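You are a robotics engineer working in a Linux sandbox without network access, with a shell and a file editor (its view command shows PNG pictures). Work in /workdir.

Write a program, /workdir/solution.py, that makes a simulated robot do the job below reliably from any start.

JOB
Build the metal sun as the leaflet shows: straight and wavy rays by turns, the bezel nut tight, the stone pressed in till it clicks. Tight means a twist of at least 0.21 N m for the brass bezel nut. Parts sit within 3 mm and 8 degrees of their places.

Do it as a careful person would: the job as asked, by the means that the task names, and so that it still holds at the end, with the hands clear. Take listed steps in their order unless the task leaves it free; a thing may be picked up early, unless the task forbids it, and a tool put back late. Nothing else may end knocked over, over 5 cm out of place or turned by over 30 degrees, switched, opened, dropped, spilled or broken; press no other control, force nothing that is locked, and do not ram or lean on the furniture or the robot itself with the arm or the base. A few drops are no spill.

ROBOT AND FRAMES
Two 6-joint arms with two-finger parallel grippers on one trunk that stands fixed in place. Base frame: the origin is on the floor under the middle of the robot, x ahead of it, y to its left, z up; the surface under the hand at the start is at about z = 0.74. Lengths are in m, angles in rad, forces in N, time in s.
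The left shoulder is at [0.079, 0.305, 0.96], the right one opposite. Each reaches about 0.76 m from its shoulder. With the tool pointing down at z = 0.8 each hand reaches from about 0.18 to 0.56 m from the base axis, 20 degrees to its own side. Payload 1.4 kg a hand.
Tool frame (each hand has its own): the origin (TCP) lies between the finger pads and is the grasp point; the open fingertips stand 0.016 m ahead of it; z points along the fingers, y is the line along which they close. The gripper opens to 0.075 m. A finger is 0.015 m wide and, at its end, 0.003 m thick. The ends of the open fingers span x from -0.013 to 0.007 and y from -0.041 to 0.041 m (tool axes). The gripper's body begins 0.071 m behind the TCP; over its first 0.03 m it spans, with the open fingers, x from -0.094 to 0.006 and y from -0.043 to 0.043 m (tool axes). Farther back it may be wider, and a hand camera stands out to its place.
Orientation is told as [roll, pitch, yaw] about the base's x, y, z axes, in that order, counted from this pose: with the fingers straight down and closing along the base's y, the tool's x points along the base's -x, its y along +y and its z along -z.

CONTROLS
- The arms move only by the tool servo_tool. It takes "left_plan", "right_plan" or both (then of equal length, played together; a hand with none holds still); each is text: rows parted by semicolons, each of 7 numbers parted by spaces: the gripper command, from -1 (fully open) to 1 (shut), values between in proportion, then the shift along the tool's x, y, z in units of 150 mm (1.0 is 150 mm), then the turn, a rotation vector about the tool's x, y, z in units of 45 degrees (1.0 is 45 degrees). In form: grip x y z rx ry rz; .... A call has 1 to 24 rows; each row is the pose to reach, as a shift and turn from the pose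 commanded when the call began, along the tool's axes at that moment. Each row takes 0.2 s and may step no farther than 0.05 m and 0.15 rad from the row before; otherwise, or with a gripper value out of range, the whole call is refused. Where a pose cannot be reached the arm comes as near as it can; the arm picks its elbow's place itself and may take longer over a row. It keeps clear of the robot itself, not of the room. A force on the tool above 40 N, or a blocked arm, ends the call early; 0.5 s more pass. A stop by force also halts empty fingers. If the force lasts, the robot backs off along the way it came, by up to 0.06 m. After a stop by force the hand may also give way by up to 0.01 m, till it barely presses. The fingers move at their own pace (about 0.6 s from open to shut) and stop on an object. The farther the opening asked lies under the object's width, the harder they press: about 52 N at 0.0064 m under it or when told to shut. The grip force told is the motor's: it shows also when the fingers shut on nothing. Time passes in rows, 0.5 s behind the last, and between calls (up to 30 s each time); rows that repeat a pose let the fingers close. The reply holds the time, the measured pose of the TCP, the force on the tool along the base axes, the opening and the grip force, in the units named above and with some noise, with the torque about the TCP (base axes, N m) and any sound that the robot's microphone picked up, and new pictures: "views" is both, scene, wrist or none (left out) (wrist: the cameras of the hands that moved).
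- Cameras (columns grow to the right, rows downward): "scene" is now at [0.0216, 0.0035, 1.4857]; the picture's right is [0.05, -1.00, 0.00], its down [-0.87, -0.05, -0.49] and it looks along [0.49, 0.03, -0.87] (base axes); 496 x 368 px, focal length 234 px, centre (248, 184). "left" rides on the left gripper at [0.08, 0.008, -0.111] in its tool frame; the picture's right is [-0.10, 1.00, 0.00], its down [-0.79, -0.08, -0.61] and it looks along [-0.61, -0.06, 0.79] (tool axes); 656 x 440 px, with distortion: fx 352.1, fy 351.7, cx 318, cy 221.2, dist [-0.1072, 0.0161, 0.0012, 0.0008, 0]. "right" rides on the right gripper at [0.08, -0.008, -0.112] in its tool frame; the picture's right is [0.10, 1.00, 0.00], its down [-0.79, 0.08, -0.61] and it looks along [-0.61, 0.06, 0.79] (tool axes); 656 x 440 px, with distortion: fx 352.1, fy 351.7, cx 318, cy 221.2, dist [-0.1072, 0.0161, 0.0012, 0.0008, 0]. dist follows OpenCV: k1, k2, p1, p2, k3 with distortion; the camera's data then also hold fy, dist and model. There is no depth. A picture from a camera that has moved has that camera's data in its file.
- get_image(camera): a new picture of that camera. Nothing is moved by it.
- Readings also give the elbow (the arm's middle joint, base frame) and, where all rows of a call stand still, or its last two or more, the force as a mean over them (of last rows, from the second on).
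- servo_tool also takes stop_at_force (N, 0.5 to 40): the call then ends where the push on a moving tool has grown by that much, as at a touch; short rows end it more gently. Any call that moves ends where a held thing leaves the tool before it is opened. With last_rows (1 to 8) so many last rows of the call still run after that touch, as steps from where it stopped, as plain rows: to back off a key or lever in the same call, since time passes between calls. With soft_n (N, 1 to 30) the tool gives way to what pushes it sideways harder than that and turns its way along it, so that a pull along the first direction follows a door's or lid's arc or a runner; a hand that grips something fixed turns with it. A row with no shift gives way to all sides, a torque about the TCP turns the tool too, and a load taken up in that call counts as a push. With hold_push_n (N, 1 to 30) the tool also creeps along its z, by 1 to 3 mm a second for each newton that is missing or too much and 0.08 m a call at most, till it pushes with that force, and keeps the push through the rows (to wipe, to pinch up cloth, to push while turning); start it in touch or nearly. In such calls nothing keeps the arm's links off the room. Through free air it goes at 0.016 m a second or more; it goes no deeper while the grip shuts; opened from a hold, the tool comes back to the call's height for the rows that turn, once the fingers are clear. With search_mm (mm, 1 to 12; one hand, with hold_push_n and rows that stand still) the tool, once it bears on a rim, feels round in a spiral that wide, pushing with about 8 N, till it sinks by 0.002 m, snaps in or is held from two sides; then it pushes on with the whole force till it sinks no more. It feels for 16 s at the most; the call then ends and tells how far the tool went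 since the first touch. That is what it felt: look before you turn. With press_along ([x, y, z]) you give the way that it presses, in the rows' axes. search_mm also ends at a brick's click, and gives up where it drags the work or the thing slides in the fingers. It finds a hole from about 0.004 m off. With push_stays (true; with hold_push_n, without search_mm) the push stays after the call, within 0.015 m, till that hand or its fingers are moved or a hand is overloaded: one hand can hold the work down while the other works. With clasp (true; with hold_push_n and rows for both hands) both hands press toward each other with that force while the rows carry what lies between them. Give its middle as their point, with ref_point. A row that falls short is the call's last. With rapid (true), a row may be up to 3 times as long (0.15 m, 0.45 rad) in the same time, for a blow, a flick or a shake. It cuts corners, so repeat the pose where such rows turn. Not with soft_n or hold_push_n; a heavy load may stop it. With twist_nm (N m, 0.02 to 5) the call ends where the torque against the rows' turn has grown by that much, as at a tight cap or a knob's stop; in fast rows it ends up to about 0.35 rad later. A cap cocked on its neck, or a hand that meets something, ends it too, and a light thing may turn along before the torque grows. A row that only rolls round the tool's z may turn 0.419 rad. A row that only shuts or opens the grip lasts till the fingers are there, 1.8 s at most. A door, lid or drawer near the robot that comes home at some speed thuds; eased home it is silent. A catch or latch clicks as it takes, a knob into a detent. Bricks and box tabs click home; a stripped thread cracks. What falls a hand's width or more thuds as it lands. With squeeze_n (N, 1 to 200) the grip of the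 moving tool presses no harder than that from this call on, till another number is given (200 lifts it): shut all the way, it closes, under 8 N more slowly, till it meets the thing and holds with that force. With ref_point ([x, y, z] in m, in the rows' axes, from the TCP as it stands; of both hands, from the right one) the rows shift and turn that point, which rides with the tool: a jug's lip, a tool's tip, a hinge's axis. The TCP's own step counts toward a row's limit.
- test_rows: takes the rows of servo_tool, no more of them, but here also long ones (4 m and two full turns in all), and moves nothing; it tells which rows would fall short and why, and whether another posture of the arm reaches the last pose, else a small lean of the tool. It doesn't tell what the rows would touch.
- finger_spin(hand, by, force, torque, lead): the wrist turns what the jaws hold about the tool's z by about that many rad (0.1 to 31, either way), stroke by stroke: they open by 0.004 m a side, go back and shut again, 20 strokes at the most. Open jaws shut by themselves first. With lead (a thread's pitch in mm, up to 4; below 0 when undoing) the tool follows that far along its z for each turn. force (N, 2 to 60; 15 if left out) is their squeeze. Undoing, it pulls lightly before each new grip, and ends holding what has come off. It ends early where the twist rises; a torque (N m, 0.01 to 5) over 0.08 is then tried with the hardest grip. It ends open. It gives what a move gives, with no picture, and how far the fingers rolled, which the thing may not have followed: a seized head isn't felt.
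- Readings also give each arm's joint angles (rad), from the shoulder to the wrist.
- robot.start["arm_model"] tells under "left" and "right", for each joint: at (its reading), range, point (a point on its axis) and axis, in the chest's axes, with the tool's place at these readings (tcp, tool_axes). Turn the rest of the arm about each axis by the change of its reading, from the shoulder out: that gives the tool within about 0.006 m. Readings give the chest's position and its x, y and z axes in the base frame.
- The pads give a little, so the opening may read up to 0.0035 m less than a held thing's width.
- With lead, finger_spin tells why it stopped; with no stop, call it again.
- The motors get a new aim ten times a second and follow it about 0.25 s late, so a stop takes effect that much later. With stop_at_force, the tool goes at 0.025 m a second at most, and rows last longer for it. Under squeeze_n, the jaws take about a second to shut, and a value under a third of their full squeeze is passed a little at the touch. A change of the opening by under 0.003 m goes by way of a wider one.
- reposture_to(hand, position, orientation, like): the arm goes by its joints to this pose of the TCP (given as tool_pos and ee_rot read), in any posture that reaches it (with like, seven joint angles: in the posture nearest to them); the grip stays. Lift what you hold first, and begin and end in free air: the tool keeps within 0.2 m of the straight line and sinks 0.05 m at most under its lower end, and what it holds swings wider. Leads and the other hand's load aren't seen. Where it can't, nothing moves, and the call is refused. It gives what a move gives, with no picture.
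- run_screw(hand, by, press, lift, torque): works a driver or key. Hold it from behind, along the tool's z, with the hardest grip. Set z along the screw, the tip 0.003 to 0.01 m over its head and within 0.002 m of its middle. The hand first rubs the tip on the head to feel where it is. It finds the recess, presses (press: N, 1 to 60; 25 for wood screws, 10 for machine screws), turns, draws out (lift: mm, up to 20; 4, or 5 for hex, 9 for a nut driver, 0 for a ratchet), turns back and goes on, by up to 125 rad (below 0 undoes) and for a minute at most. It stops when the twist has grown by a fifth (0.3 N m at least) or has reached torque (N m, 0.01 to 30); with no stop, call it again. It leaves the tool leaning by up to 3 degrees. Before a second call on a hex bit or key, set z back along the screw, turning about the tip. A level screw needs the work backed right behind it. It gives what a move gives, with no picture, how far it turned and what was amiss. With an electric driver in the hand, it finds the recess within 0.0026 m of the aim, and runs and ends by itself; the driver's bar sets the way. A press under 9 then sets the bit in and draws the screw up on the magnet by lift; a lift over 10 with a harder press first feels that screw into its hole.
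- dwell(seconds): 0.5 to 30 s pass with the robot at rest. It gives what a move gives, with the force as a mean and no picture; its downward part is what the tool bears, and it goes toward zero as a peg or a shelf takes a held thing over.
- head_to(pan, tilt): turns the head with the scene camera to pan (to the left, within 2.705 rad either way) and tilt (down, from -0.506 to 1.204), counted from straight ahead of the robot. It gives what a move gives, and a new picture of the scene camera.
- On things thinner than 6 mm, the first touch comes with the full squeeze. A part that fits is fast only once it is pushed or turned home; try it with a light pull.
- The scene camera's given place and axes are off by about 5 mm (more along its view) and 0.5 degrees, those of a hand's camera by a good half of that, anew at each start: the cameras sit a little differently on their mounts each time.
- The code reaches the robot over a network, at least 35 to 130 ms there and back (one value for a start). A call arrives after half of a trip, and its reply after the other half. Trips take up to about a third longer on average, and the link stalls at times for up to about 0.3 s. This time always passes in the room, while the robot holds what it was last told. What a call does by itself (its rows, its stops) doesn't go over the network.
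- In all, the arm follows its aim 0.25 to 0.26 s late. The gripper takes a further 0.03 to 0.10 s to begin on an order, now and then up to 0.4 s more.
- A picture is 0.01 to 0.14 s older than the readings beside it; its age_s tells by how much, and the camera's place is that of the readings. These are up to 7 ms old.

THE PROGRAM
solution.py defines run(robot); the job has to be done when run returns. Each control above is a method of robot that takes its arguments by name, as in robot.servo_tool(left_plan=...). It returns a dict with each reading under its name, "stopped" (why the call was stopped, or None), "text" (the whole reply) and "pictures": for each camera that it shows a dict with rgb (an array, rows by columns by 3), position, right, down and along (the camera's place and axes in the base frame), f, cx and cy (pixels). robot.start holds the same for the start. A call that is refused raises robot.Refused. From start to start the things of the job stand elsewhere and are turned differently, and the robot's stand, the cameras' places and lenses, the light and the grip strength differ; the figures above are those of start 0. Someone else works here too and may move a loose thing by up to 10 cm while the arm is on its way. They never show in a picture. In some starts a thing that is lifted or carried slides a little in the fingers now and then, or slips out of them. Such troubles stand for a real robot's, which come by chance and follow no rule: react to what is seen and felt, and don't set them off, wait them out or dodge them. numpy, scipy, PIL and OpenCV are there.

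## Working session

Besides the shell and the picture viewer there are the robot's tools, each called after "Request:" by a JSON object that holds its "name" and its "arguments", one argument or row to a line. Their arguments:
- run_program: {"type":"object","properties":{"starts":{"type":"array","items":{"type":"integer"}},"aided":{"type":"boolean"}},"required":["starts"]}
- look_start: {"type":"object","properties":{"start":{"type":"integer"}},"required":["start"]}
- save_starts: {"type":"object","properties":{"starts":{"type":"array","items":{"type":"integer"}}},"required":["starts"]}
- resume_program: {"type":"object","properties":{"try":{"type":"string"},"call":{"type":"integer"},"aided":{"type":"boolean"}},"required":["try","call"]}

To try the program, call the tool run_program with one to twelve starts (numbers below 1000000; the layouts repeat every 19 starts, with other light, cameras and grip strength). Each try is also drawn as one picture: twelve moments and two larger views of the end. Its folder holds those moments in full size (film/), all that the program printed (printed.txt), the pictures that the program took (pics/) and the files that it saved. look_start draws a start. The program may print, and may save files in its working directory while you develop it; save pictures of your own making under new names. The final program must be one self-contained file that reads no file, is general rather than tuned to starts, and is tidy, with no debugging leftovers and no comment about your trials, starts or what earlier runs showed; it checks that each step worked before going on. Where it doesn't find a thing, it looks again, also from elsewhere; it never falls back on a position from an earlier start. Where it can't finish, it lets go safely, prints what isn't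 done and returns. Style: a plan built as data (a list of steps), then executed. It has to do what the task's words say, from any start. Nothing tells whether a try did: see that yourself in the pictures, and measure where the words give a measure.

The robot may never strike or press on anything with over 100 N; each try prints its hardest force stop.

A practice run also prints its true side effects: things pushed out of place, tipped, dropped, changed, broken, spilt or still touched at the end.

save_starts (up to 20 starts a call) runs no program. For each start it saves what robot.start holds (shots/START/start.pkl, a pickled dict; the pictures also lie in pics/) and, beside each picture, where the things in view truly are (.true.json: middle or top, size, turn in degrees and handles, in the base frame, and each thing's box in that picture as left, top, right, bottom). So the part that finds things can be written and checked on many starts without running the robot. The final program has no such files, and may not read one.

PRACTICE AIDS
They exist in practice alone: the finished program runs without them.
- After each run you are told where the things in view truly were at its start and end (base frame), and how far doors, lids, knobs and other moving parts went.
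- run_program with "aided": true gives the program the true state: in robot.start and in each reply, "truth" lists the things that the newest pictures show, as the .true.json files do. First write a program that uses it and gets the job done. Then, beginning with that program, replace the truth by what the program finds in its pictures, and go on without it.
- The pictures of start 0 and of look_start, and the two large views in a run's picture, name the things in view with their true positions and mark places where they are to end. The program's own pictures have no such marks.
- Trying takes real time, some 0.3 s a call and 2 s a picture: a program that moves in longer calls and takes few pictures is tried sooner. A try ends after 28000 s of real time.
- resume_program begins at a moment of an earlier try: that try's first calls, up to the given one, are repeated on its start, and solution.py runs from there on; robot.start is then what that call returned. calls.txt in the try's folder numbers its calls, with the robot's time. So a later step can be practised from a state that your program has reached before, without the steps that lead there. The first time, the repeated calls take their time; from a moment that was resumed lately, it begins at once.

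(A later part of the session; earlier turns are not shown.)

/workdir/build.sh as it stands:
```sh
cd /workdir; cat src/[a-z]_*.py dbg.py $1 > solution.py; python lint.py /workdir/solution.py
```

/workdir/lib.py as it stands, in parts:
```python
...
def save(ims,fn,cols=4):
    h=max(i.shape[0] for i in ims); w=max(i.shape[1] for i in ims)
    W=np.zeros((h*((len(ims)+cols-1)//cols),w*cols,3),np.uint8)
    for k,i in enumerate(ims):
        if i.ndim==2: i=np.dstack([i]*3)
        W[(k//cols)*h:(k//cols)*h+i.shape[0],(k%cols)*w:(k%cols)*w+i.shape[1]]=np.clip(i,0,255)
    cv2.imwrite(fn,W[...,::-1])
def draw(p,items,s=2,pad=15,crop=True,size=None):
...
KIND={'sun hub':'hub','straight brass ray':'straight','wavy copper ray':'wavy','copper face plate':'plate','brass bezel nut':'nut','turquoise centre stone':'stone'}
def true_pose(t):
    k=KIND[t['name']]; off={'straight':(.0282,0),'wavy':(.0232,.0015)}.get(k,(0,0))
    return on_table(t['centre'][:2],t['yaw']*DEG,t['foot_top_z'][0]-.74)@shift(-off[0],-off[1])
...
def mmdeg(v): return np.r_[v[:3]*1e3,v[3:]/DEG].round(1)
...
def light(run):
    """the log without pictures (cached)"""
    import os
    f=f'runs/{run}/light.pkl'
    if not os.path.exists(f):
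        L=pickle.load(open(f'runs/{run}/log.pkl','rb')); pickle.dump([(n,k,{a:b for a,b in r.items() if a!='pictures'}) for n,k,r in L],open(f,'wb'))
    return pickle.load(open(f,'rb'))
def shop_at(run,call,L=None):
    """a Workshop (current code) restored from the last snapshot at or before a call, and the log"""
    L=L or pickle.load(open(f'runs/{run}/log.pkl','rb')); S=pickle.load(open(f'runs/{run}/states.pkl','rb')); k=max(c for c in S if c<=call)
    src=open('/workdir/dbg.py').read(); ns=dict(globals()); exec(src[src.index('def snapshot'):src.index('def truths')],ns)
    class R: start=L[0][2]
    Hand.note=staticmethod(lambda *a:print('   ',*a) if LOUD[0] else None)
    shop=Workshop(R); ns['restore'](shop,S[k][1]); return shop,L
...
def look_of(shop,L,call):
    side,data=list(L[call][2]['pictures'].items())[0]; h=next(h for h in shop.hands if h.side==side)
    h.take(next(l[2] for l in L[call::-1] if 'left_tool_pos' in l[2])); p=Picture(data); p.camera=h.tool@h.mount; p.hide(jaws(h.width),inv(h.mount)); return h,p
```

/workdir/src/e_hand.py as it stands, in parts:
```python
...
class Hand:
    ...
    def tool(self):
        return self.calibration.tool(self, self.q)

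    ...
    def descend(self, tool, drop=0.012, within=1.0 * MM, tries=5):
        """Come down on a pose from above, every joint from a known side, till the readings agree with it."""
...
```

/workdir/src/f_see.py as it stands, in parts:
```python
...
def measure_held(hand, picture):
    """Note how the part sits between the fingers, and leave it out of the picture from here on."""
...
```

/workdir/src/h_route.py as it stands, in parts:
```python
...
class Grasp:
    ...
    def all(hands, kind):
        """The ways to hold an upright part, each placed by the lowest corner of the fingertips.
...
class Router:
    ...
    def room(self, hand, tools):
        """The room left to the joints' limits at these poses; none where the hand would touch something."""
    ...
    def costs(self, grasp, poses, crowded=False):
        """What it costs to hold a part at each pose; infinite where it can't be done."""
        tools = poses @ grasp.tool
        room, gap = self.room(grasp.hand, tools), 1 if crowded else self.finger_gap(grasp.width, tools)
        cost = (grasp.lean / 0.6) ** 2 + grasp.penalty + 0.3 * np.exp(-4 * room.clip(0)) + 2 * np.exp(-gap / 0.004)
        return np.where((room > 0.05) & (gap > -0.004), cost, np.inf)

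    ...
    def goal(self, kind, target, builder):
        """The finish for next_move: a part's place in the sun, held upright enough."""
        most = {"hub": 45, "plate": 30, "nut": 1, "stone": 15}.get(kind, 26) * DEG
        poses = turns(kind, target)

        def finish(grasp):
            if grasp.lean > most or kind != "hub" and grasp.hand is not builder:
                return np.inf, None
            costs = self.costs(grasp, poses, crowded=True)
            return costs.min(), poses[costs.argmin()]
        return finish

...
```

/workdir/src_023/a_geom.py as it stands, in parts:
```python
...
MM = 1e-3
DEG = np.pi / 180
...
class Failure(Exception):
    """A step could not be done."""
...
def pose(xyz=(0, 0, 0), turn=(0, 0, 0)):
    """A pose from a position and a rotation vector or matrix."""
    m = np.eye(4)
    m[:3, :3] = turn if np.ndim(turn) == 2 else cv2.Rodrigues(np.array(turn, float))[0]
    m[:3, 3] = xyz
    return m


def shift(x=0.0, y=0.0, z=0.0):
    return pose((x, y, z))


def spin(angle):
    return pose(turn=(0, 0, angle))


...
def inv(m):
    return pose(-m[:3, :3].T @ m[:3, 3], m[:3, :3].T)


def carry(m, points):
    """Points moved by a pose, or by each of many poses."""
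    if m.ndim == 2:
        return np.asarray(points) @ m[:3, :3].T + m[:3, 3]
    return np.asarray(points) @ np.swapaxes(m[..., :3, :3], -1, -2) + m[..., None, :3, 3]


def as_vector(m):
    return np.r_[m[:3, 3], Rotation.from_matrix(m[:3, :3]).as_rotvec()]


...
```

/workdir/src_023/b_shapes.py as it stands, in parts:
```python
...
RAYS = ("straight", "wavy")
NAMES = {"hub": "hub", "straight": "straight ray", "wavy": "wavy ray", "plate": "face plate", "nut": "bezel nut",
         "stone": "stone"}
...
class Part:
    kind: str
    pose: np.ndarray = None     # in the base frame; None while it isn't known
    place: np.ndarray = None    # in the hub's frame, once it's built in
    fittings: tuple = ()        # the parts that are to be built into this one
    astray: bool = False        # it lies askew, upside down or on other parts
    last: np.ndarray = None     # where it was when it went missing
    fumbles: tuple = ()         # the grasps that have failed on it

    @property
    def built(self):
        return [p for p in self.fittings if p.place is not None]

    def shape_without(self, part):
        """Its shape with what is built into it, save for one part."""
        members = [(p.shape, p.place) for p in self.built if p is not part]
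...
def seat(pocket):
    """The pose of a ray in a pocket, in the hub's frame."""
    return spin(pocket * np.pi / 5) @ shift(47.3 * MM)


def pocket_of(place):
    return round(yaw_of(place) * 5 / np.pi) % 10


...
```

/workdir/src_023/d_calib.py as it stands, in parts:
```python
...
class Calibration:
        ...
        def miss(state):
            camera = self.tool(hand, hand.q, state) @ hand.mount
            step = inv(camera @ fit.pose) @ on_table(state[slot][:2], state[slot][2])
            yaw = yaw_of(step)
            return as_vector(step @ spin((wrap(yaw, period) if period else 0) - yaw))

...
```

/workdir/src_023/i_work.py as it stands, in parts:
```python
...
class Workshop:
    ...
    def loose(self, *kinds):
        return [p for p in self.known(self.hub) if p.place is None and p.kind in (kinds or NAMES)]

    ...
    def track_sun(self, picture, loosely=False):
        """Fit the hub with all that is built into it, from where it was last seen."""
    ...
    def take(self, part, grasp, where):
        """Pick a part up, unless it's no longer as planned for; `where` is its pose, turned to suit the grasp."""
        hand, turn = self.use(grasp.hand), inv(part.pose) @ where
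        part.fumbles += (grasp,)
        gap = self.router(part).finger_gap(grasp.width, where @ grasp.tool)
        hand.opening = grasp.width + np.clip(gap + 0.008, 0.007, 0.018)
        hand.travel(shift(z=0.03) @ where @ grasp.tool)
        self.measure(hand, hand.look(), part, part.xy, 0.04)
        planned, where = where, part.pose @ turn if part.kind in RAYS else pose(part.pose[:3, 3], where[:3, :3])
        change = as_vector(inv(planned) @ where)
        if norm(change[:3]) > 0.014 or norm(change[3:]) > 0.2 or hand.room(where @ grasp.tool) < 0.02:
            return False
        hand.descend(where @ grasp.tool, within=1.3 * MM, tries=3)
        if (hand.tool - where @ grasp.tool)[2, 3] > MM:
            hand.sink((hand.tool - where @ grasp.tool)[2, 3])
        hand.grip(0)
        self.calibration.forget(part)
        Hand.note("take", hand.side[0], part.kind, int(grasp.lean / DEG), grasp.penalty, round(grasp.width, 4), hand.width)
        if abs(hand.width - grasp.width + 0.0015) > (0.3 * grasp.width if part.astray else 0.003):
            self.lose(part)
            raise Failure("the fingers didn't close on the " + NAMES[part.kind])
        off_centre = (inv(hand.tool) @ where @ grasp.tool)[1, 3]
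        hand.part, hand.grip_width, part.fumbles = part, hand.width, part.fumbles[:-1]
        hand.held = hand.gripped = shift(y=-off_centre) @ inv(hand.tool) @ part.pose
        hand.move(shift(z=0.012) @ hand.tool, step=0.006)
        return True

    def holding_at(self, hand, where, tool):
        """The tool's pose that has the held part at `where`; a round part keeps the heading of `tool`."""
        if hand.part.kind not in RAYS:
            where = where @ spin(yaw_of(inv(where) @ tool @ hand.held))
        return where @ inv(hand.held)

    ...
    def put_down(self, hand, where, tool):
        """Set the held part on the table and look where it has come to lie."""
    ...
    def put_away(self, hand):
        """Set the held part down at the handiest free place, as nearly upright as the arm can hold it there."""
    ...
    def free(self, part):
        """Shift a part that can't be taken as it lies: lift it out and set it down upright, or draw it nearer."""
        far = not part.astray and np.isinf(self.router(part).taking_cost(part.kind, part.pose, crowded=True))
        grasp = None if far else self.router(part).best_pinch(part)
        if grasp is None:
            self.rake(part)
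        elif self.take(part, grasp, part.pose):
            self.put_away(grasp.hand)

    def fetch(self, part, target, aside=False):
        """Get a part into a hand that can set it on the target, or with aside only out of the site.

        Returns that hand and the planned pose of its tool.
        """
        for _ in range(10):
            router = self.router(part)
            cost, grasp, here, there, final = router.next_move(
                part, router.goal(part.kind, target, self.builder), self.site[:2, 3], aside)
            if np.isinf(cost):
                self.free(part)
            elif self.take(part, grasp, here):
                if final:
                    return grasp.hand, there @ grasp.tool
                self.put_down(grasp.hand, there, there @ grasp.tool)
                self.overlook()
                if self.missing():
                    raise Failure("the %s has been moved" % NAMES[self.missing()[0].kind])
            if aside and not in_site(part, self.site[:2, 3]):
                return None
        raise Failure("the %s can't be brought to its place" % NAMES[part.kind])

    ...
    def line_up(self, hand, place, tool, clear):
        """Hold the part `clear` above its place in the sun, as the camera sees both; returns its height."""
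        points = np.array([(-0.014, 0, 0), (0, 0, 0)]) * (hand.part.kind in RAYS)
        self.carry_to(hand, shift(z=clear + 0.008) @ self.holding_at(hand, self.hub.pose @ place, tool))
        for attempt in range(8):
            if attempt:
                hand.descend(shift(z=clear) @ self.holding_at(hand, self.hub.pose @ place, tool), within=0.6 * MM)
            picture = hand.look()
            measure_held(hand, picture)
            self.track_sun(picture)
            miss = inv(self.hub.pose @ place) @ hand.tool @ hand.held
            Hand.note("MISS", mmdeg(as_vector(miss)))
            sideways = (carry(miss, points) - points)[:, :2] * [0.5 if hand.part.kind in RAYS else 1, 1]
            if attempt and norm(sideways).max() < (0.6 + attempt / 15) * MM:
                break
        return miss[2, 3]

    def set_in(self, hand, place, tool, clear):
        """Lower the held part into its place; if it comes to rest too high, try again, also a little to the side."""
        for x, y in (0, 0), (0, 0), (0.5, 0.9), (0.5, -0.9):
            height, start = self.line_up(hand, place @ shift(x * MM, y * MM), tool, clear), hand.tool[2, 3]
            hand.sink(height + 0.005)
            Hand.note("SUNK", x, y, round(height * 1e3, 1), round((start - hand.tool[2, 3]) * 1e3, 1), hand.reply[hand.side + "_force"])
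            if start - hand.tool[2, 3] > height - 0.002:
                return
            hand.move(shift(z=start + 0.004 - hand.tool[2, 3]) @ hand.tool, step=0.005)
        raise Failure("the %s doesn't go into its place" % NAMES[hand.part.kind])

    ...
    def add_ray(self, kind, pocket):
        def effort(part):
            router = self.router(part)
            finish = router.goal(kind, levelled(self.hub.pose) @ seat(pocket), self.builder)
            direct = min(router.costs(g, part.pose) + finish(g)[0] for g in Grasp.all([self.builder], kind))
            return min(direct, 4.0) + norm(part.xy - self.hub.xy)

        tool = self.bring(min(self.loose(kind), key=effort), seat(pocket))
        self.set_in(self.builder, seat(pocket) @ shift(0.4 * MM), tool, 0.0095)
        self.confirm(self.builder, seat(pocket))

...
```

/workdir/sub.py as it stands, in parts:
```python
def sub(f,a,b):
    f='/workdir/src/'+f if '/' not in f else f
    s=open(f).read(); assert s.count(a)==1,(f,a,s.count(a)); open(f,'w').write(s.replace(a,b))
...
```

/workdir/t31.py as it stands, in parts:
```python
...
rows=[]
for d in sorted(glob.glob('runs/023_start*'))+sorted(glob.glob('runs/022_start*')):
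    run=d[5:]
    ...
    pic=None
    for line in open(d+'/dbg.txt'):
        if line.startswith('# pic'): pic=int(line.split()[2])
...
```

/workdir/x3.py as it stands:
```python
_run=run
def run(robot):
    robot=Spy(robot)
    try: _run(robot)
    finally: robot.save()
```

View /workdir/v/a.png

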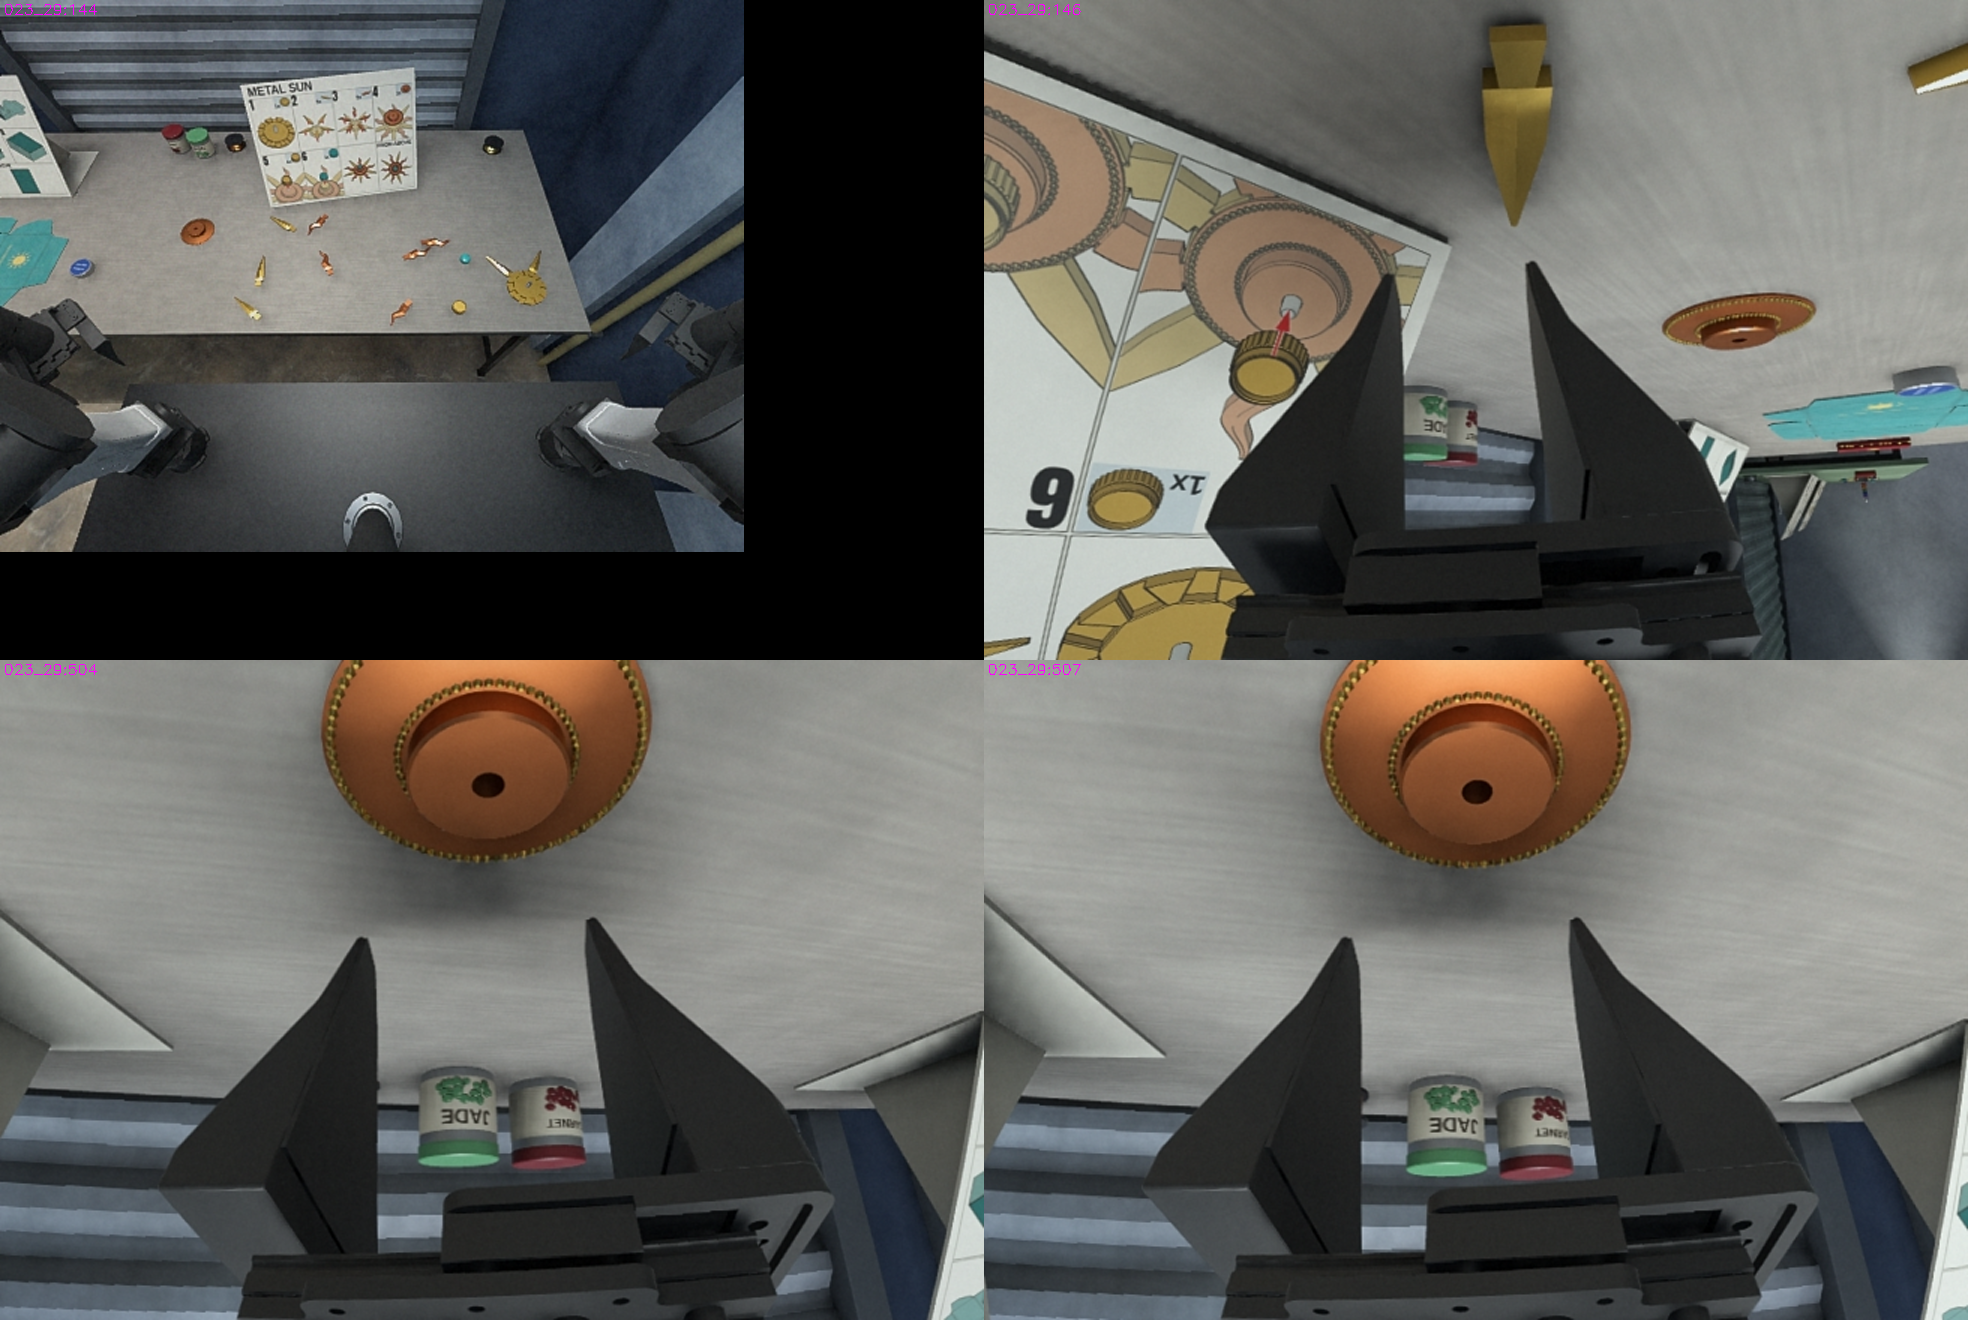

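```bash
cd /workdir && cat > t35.py <<'E'
from lib import *
run='023_start33'
shop,L=shop_at(run,185); ims=[]
for pic in (185,197,222):
    h,p=look_of(shop,L,pic)
    ray=shop.loose('straight')[0]; g=[g for g in Grasp.all([h],'straight') if g.penalty and abs(g.lean-12*DEG)<.01][0]
    h.part=ray; h.held=h.gripped=inv(g.tool); p0=copy.deepcopy(p)
    measure_held(h,p); hub=shop.track_sun(p)
    print(pic,mmdeg(as_vector(inv(shop.hub.pose@seat(4))@h.tool@h.held)),[(t['centre'],t['yaw'],t['tilt']) for t in L[pic][2]['truth'] if KIND.get(t['name']) in('straight','hub')])
    ims.append(draw(p0,[(ray.shape,inv(h.mount)@h.held),(shop.hub.shape,hub)],crop=False,s=1.5))
    ims.append(cv2.resize(p0.rgb,None,fx=1.5,fy=1.5,interpolation=cv2.INTER_CUBIC))
save(ims[:4],'v/a.png',2)
E
./py t35.py
```

```text
    held straight [ 0.3  0.7 -5.   1.4  2.7 -0.3] 0.85 249 294
    sun [-1.3 -0.9 -0.5 -0.4  0.2  0.6] 0.86 700
185 [-1.2  0.2  1.3 -1.  -1.1  0.7] [([0.498, 0.295, 0.754], -92.0, 0), ([0.501, 0.37, 0.745], 88.0, 0), ([0.451, 0.234, 0.754], -127.0, 2), ([0.647, 0.43, 0.745], -121.0, 0), ([0.528, 0.052, 0.745], 104.0, 0), ([0.426, 0.322, 0.745], 160.0, 0)]
    held straight [ 0.3  0.6 -5.   1.4  2.6 -0.2] 0.84 245 293
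    sun [ 0.   0.  -0.2  0.1  0.1  0.3] 0.88 734
197 [-2.1  0.9  3.4 -0.  -1.7  0.3] [([0.498, 0.295, 0.754], -92.0, 0), ([0.501, 0.37, 0.745], 88.0, 0), ([0.452, 0.234, 0.756], -127.0, 1), ([0.647, 0.43, 0.745], -121.0, 0), ([0.528, 0.052, 0.745], 104.0, 0), ([0.426, 0.322, 0.745], 160.0, 0)]
    held straight [ 4.9 -0.6 -1.4 -2.1 -1.6 -0.1] 0.63 252 297
    sun [ 0.5 -0.3  0.2  0.1 -0.3  0.2] 0.88 752
222 [ 3.3 -1.7  6.5 -3.9 -5.7  0.2] [([0.498, 0.295, 0.754], -92.0, 0), ([0.501, 0.37, 0.745], 88.0, 0), ([0.451, 0.234, 0.755], -127.0, 2), ([0.647, 0.43, 0.745], -121.0, 0), ([0.528, 0.052, 0.745], 104.0, 0), ([0.426, 0.322, 0.745], 160.0, 0)]
```

View /workdir/v/a.png

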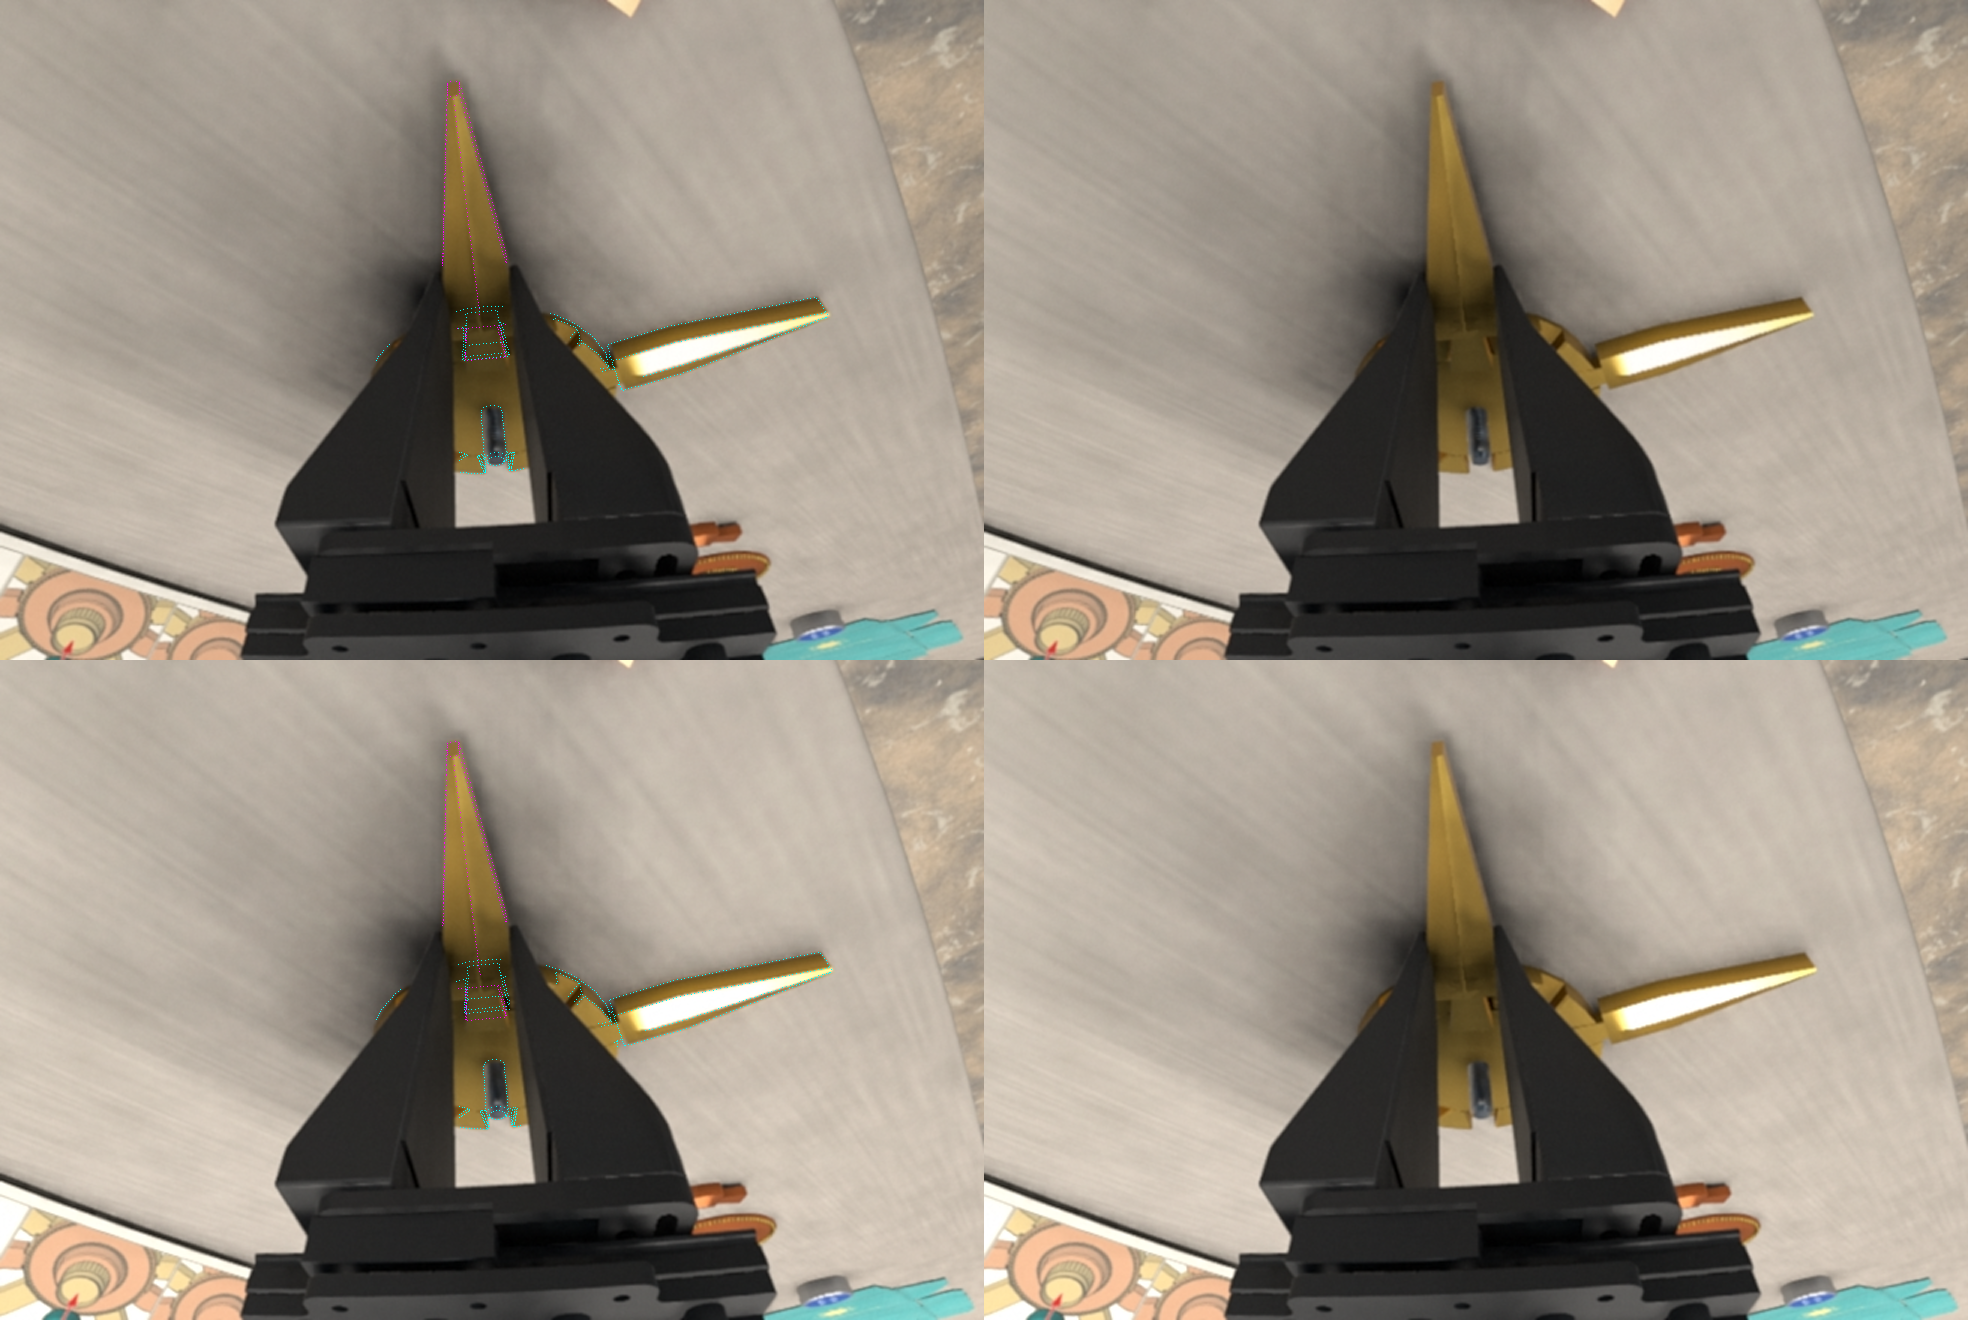

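```bash
cd /workdir && cat > t36.py <<'E'
from lib import *
import re,os
rows=[]
for d in sorted(glob.glob('runs/023_start*'))+sorted(glob.glob('runs/022_start*')):
    run=d[5:]
    try: L=light(run)
    except Exception as e: continue
    pic=None
    for line in open(d+'/dbg.txt'):
        if line.startswith('# pic'): pic=int(line.split()[2])
        if line.startswith('take'): tk=line.split()
        if line.startswith('MISS'): miss=np.array(line[6:-2].split(),float)
        if line.startswith('held'): held=np.array(line[line.index('[')+1:line.index(']')].split(),float)
        if line.startswith('SUNK') and tk[2] in RAYS and pic<len(L):
            w=line.split(); x,y,h,s=map(float,w[1:5]); T=L[pic][2]['truth']
            hub=[t for t in T if KIND.get(t['name'])=='hub']; ray=[t for t in T if KIND.get(t['name'])==tk[2] and t['centre'][2]>.749]
            if hub and ray:
                m=inv(true_pose(hub[0]))@true_pose(ray[0]); m=inv(seat(pocket_of(m)))@m
                rows.append((run,pic,tk[2],int(tk[3]),float(tk[4]),x,y,h-s,m[0,3]*1e3+47.3,carry(m,[-.007,0,0])[1]*1e3,miss[0]+47.7+x,held))
for r in rows:
    if r[7]>2: print(r[0],r[1],r[2],r[3],r[4],r[5],r[6],'left %.1f r %.1f y %.1f thought %.1f'%r[7:11],r[11])
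A=np.array([(r[7]>2,r[8],r[9],r[10],r[4],r[2]=='wavy') for r in rows])
for lo in np.arange(44,51,.5): k=(A[:,1]>=lo)&(A[:,1]<lo+.5); print(lo,k.sum(),int(A[k,0].sum()))
for g in 0,.4:
    for w in 0,1: k=(A[:,4]==g)&(A[:,5]==w); e=(A[:,1]-A[:,3])[k]; print(g,w,k.sum(),int(A[k,0].sum()),'true-thought',np.median(e).round(2),e.std().round(2))
E
./py t36.py
```

```text
023_start20 460 wavy 0 0.0 0.0 0.0 left 5.1 r 51.5 y 4.4 thought 50.5 [ 0.5  1.8 -0.4 -0.   0.2 -5.6]
023_start20 541 wavy 0 0.0 0.0 0.0 left 4.7 r 50.5 y 2.7 thought 49.6 [ 0.9  1.9 -1.  -0.4  0.7 -5.9]
023_start20 622 wavy 0 0.0 0.5 0.9 left 5.2 r 47.9 y 4.7 thought 47.1 [ 0.9  1.9 -0.7 -0.4  1.4 -6.1]
023_start20 703 wavy 0 0.0 0.5 -0.9 left 5.4 r 48.2 y 3.3 thought 47.7 [ 1.1  2.  -0.9 -0.4  1.8 -6.3]
023_start23 190 straight 24 0.0 0.0 0.0 left 5.0 r 50.0 y 1.2 thought 47.8 [-1.5 -0.3 -0.5 -0.   0.1  0.3]
023_start25 435 wavy 12 0.0 0.0 0.0 left 3.2 r 50.2 y -1.8 thought 48.8 [-0.9 -0.1 -0.9 -0.9  0.9 -0.7]
023_start26 178 straight 0 0.0 0.0 0.0 left 4.2 r 47.8 y -0.5 thought 47.6 [ 1.9  0.  -4.4 -0.7  0.3 -0.7]
023_start26 339 wavy 12 0.0 0.0 0.0 left 3.5 r 48.6 y -1.9 thought 48.1 [-1.2  0.3  0.3 -0.  -0.2 -2.4]
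023_start30 411 wavy 0 0.0 0.0 0.0 left 2.1 r 49.0 y -0.2 thought 49.0 [  1.7   2.2  -0.4   0.    0.2 -10.4]
023_start33 185 straight 12 0.4 0.0 0.0 left 4.0 r 48.8 y -0.1 thought 47.9 [ 2.5  0.3  2.6  1.8  4.4 -0.1]
023_start33 197 straight 12 0.4 0.0 0.0 left 3.9 r 48.2 y 0.7 thought 46.7 [ 2.4  0.2  2.6  1.4  4.4 -0. ]
023_start33 212 straight 12 0.4 0.5 0.9 left 3.6 r 50.4 y 1.8 thought 48.3 [1.9 0.2 1.9 2.  1.8 0.2]
023_start33 222 straight 12 0.4 0.5 -0.9 left 4.0 r 48.8 y -0.1 thought 47.8 [2.5 0.2 2.7 1.6 4.3 0. ]
023_start35 255 wavy 12 0.0 0.0 0.0 left 4.4 r 49.0 y -1.0 thought 48.0 [-2.5  0.4 -0.6 -0.   0.1 -1.2]
022_start0 124 straight 0 0.4 0.0 0.0 left 4.2 r 48.1 y 0.7 thought 48.9 [ 0.3 -0.   0.2  0.   0.   0.4]
022_start14 370 wavy 0 0.4 0.0 0.0 left 5.7 r 48.9 y 0.8 thought 47.8 [ 1.7 -0.3 -0.3  0.  -0.1  0.8]
022_start14 422 wavy 12 0.0 0.0 0.0 left 4.0 r 49.0 y -0.2 thought 48.7 [-0.9 -0.1  0.1 -0.  -0.1 -0.9]
022_start14 430 wavy 12 0.0 0.0 0.0 left 4.2 r 49.0 y -0.2 thought 48.6 [-0.9 -0.1  0.  -0.  -0.1 -0.9]
022_start14 436 wavy 12 0.0 0.5 0.9 left 5.7 r 49.2 y 1.5 thought 48.3 [-0.9 -0.1  0.  -0.1 -0.1 -0.8]
022_start14 442 wavy 12 0.0 0.5 -0.9 left 3.8 r 49.4 y -1.6 thought 48.7 [-0.8 -0.2 -0.1 -0.  -0.  -0.8]
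022_start15 285 wavy 24 0.4 0.0 0.0 left 3.8 r 49.2 y -0.6 thought 47.9 [-1.8 -0.9  0.5 -0.1 -0.   0.9]
022_start17 271 wavy 0 0.4 0.0 0.0 left 3.9 r 49.8 y -0.4 thought 48.3 [ 0.2 -0.6 -0.1  0.  -0.1  1.4]
022_start6 279 wavy 12 0.0 0.0 0.0 left 4.4 r 47.6 y -1.1 thought 46.6 [-0.8  0.2 -0.3 -0.   0.1 -1.7]
44.0 0 0
44.5 0 0
45.0 0 0
45.5 0 0
46.0 3 0
46.5 7 0
47.0 21 0
47.5 64 3
48.0 73 3
48.5 48 5
49.0 24 6
49.5 7 1
50.0 4 4
50.5 1 0
0 0 83 2 true-thought 0.61 0.5
0 1 97 13 true-thought 0.61 0.49
0.4 0 39 5 true-thought 0.63 0.76
0.4 1 34 3 true-thought 0.51 0.48
```

```bash
cd /workdir && cat > e1.py <<'E'
from sub import *
sub('i_work.py','''        for x, y in (0, 0), (0, 0), (0.5, 0.9), (0.5, -0.9):''','''        for x, y in (0, 0), (-0.6, 0), (0.5, 0), (0, 0.9), (0, -0.9):''')
sub('i_work.py','''seat(pocket) @ shift(0.4 * MM), tool''','''seat(pocket) @ shift(-0.5 * MM), tool''')
sub('i_work.py','''            if attempt:
                hand.descend(shift(z=clear) @ self.holding_at(hand, self.hub.pose @ place, tool), within=0.6 * MM)
''','''            goal = shift(z=clear) @ self.holding_at(hand, self.hub.pose @ place, tool)
            if hand.room(goal) < -0.01:
                raise Failure("the %s can't be held over its place" % NAMES[hand.part.kind])
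            if attempt:
                hand.descend(goal, within=0.6 * MM)
''')
sub('i_work.py','''[0.5 if hand.part.kind in RAYS else 1, 1]''','''[0.65 if hand.part.kind in RAYS else 1, 1]''')
sub('i_work.py','''        hand.part, hand.grip_width, part.fumbles = part, hand.width, part.fumbles[:-1]
''','''        hand.part, hand.grip_width = part, hand.width
''')
sub('i_work.py','''                self.put_down(grasp.hand, there, there @ grasp.tool)
''','''                self.put_down(grasp.hand, there, there @ grasp.tool)
                part.fumbles = ()
''')
sub('b_shapes.py','''# the grasps that have failed on it''','''# the grasps tried on it that haven't brought it any further''')
sub('h_route.py','''0.3 * np.exp(-4 * room.clip(0))''','''0.6 * np.exp(-6 * room.clip(0))''')
sub('h_route.py','''            costs = self.costs(grasp, poses, crowded=True)
''','''            costs = np.max([self.costs(grasp, poses @ spin(askew), crowded=True) for askew in (-0.13, 0.13)], axis=0)
''')
sub('h_route.py','''a part's place in the sun, held upright enough."""''','''a part's place in the sun, held upright enough, be it a little askew."""''')
E
./py e1.py && sh build.sh x3.py && rm -rf src_026 && cp -r src src_026 && df -h /workdir | tail -1; du -sh runs
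```

```text
/dev/vda        252G   12G   70G  15% /
9.8G	runs
```

```bash
cd /workdir && cat > e1.py <<'E'
from sub import *
sub('i_work.py','''            self.put_away(grasp.hand)
''','''            self.put_away(grasp.hand)
            part.fumbles = part.fumbles[:-1]
''')
E
./py e1.py && sh build.sh x3.py && rm -rf src_026 && cp -r src src_026; rm -rf runs/01[0-7]_start*/log.pkl runs/00*_start*/log.pkl; cat > sm.sh <<'E'
#!/bin/sh
# sm.sh RUN: troubles of each start
for d in runs/$1_start*; do echo "== $d: calls $(wc -l < $d/calls.txt), $(tail -1 $d/calls.txt | cut -d' ' -f2) s; retries $(grep '^SUNK' $d/dbg.txt | awk '$2!=0||$3!=0' | wc -l), off $(grep -c '^OFF' $d/dbg.txt), reach $(grep -c 'out of reach' $d/dbg.txt)"; cut -c1-150 $d/printed.txt; done
E
```

```text
(no output)
```

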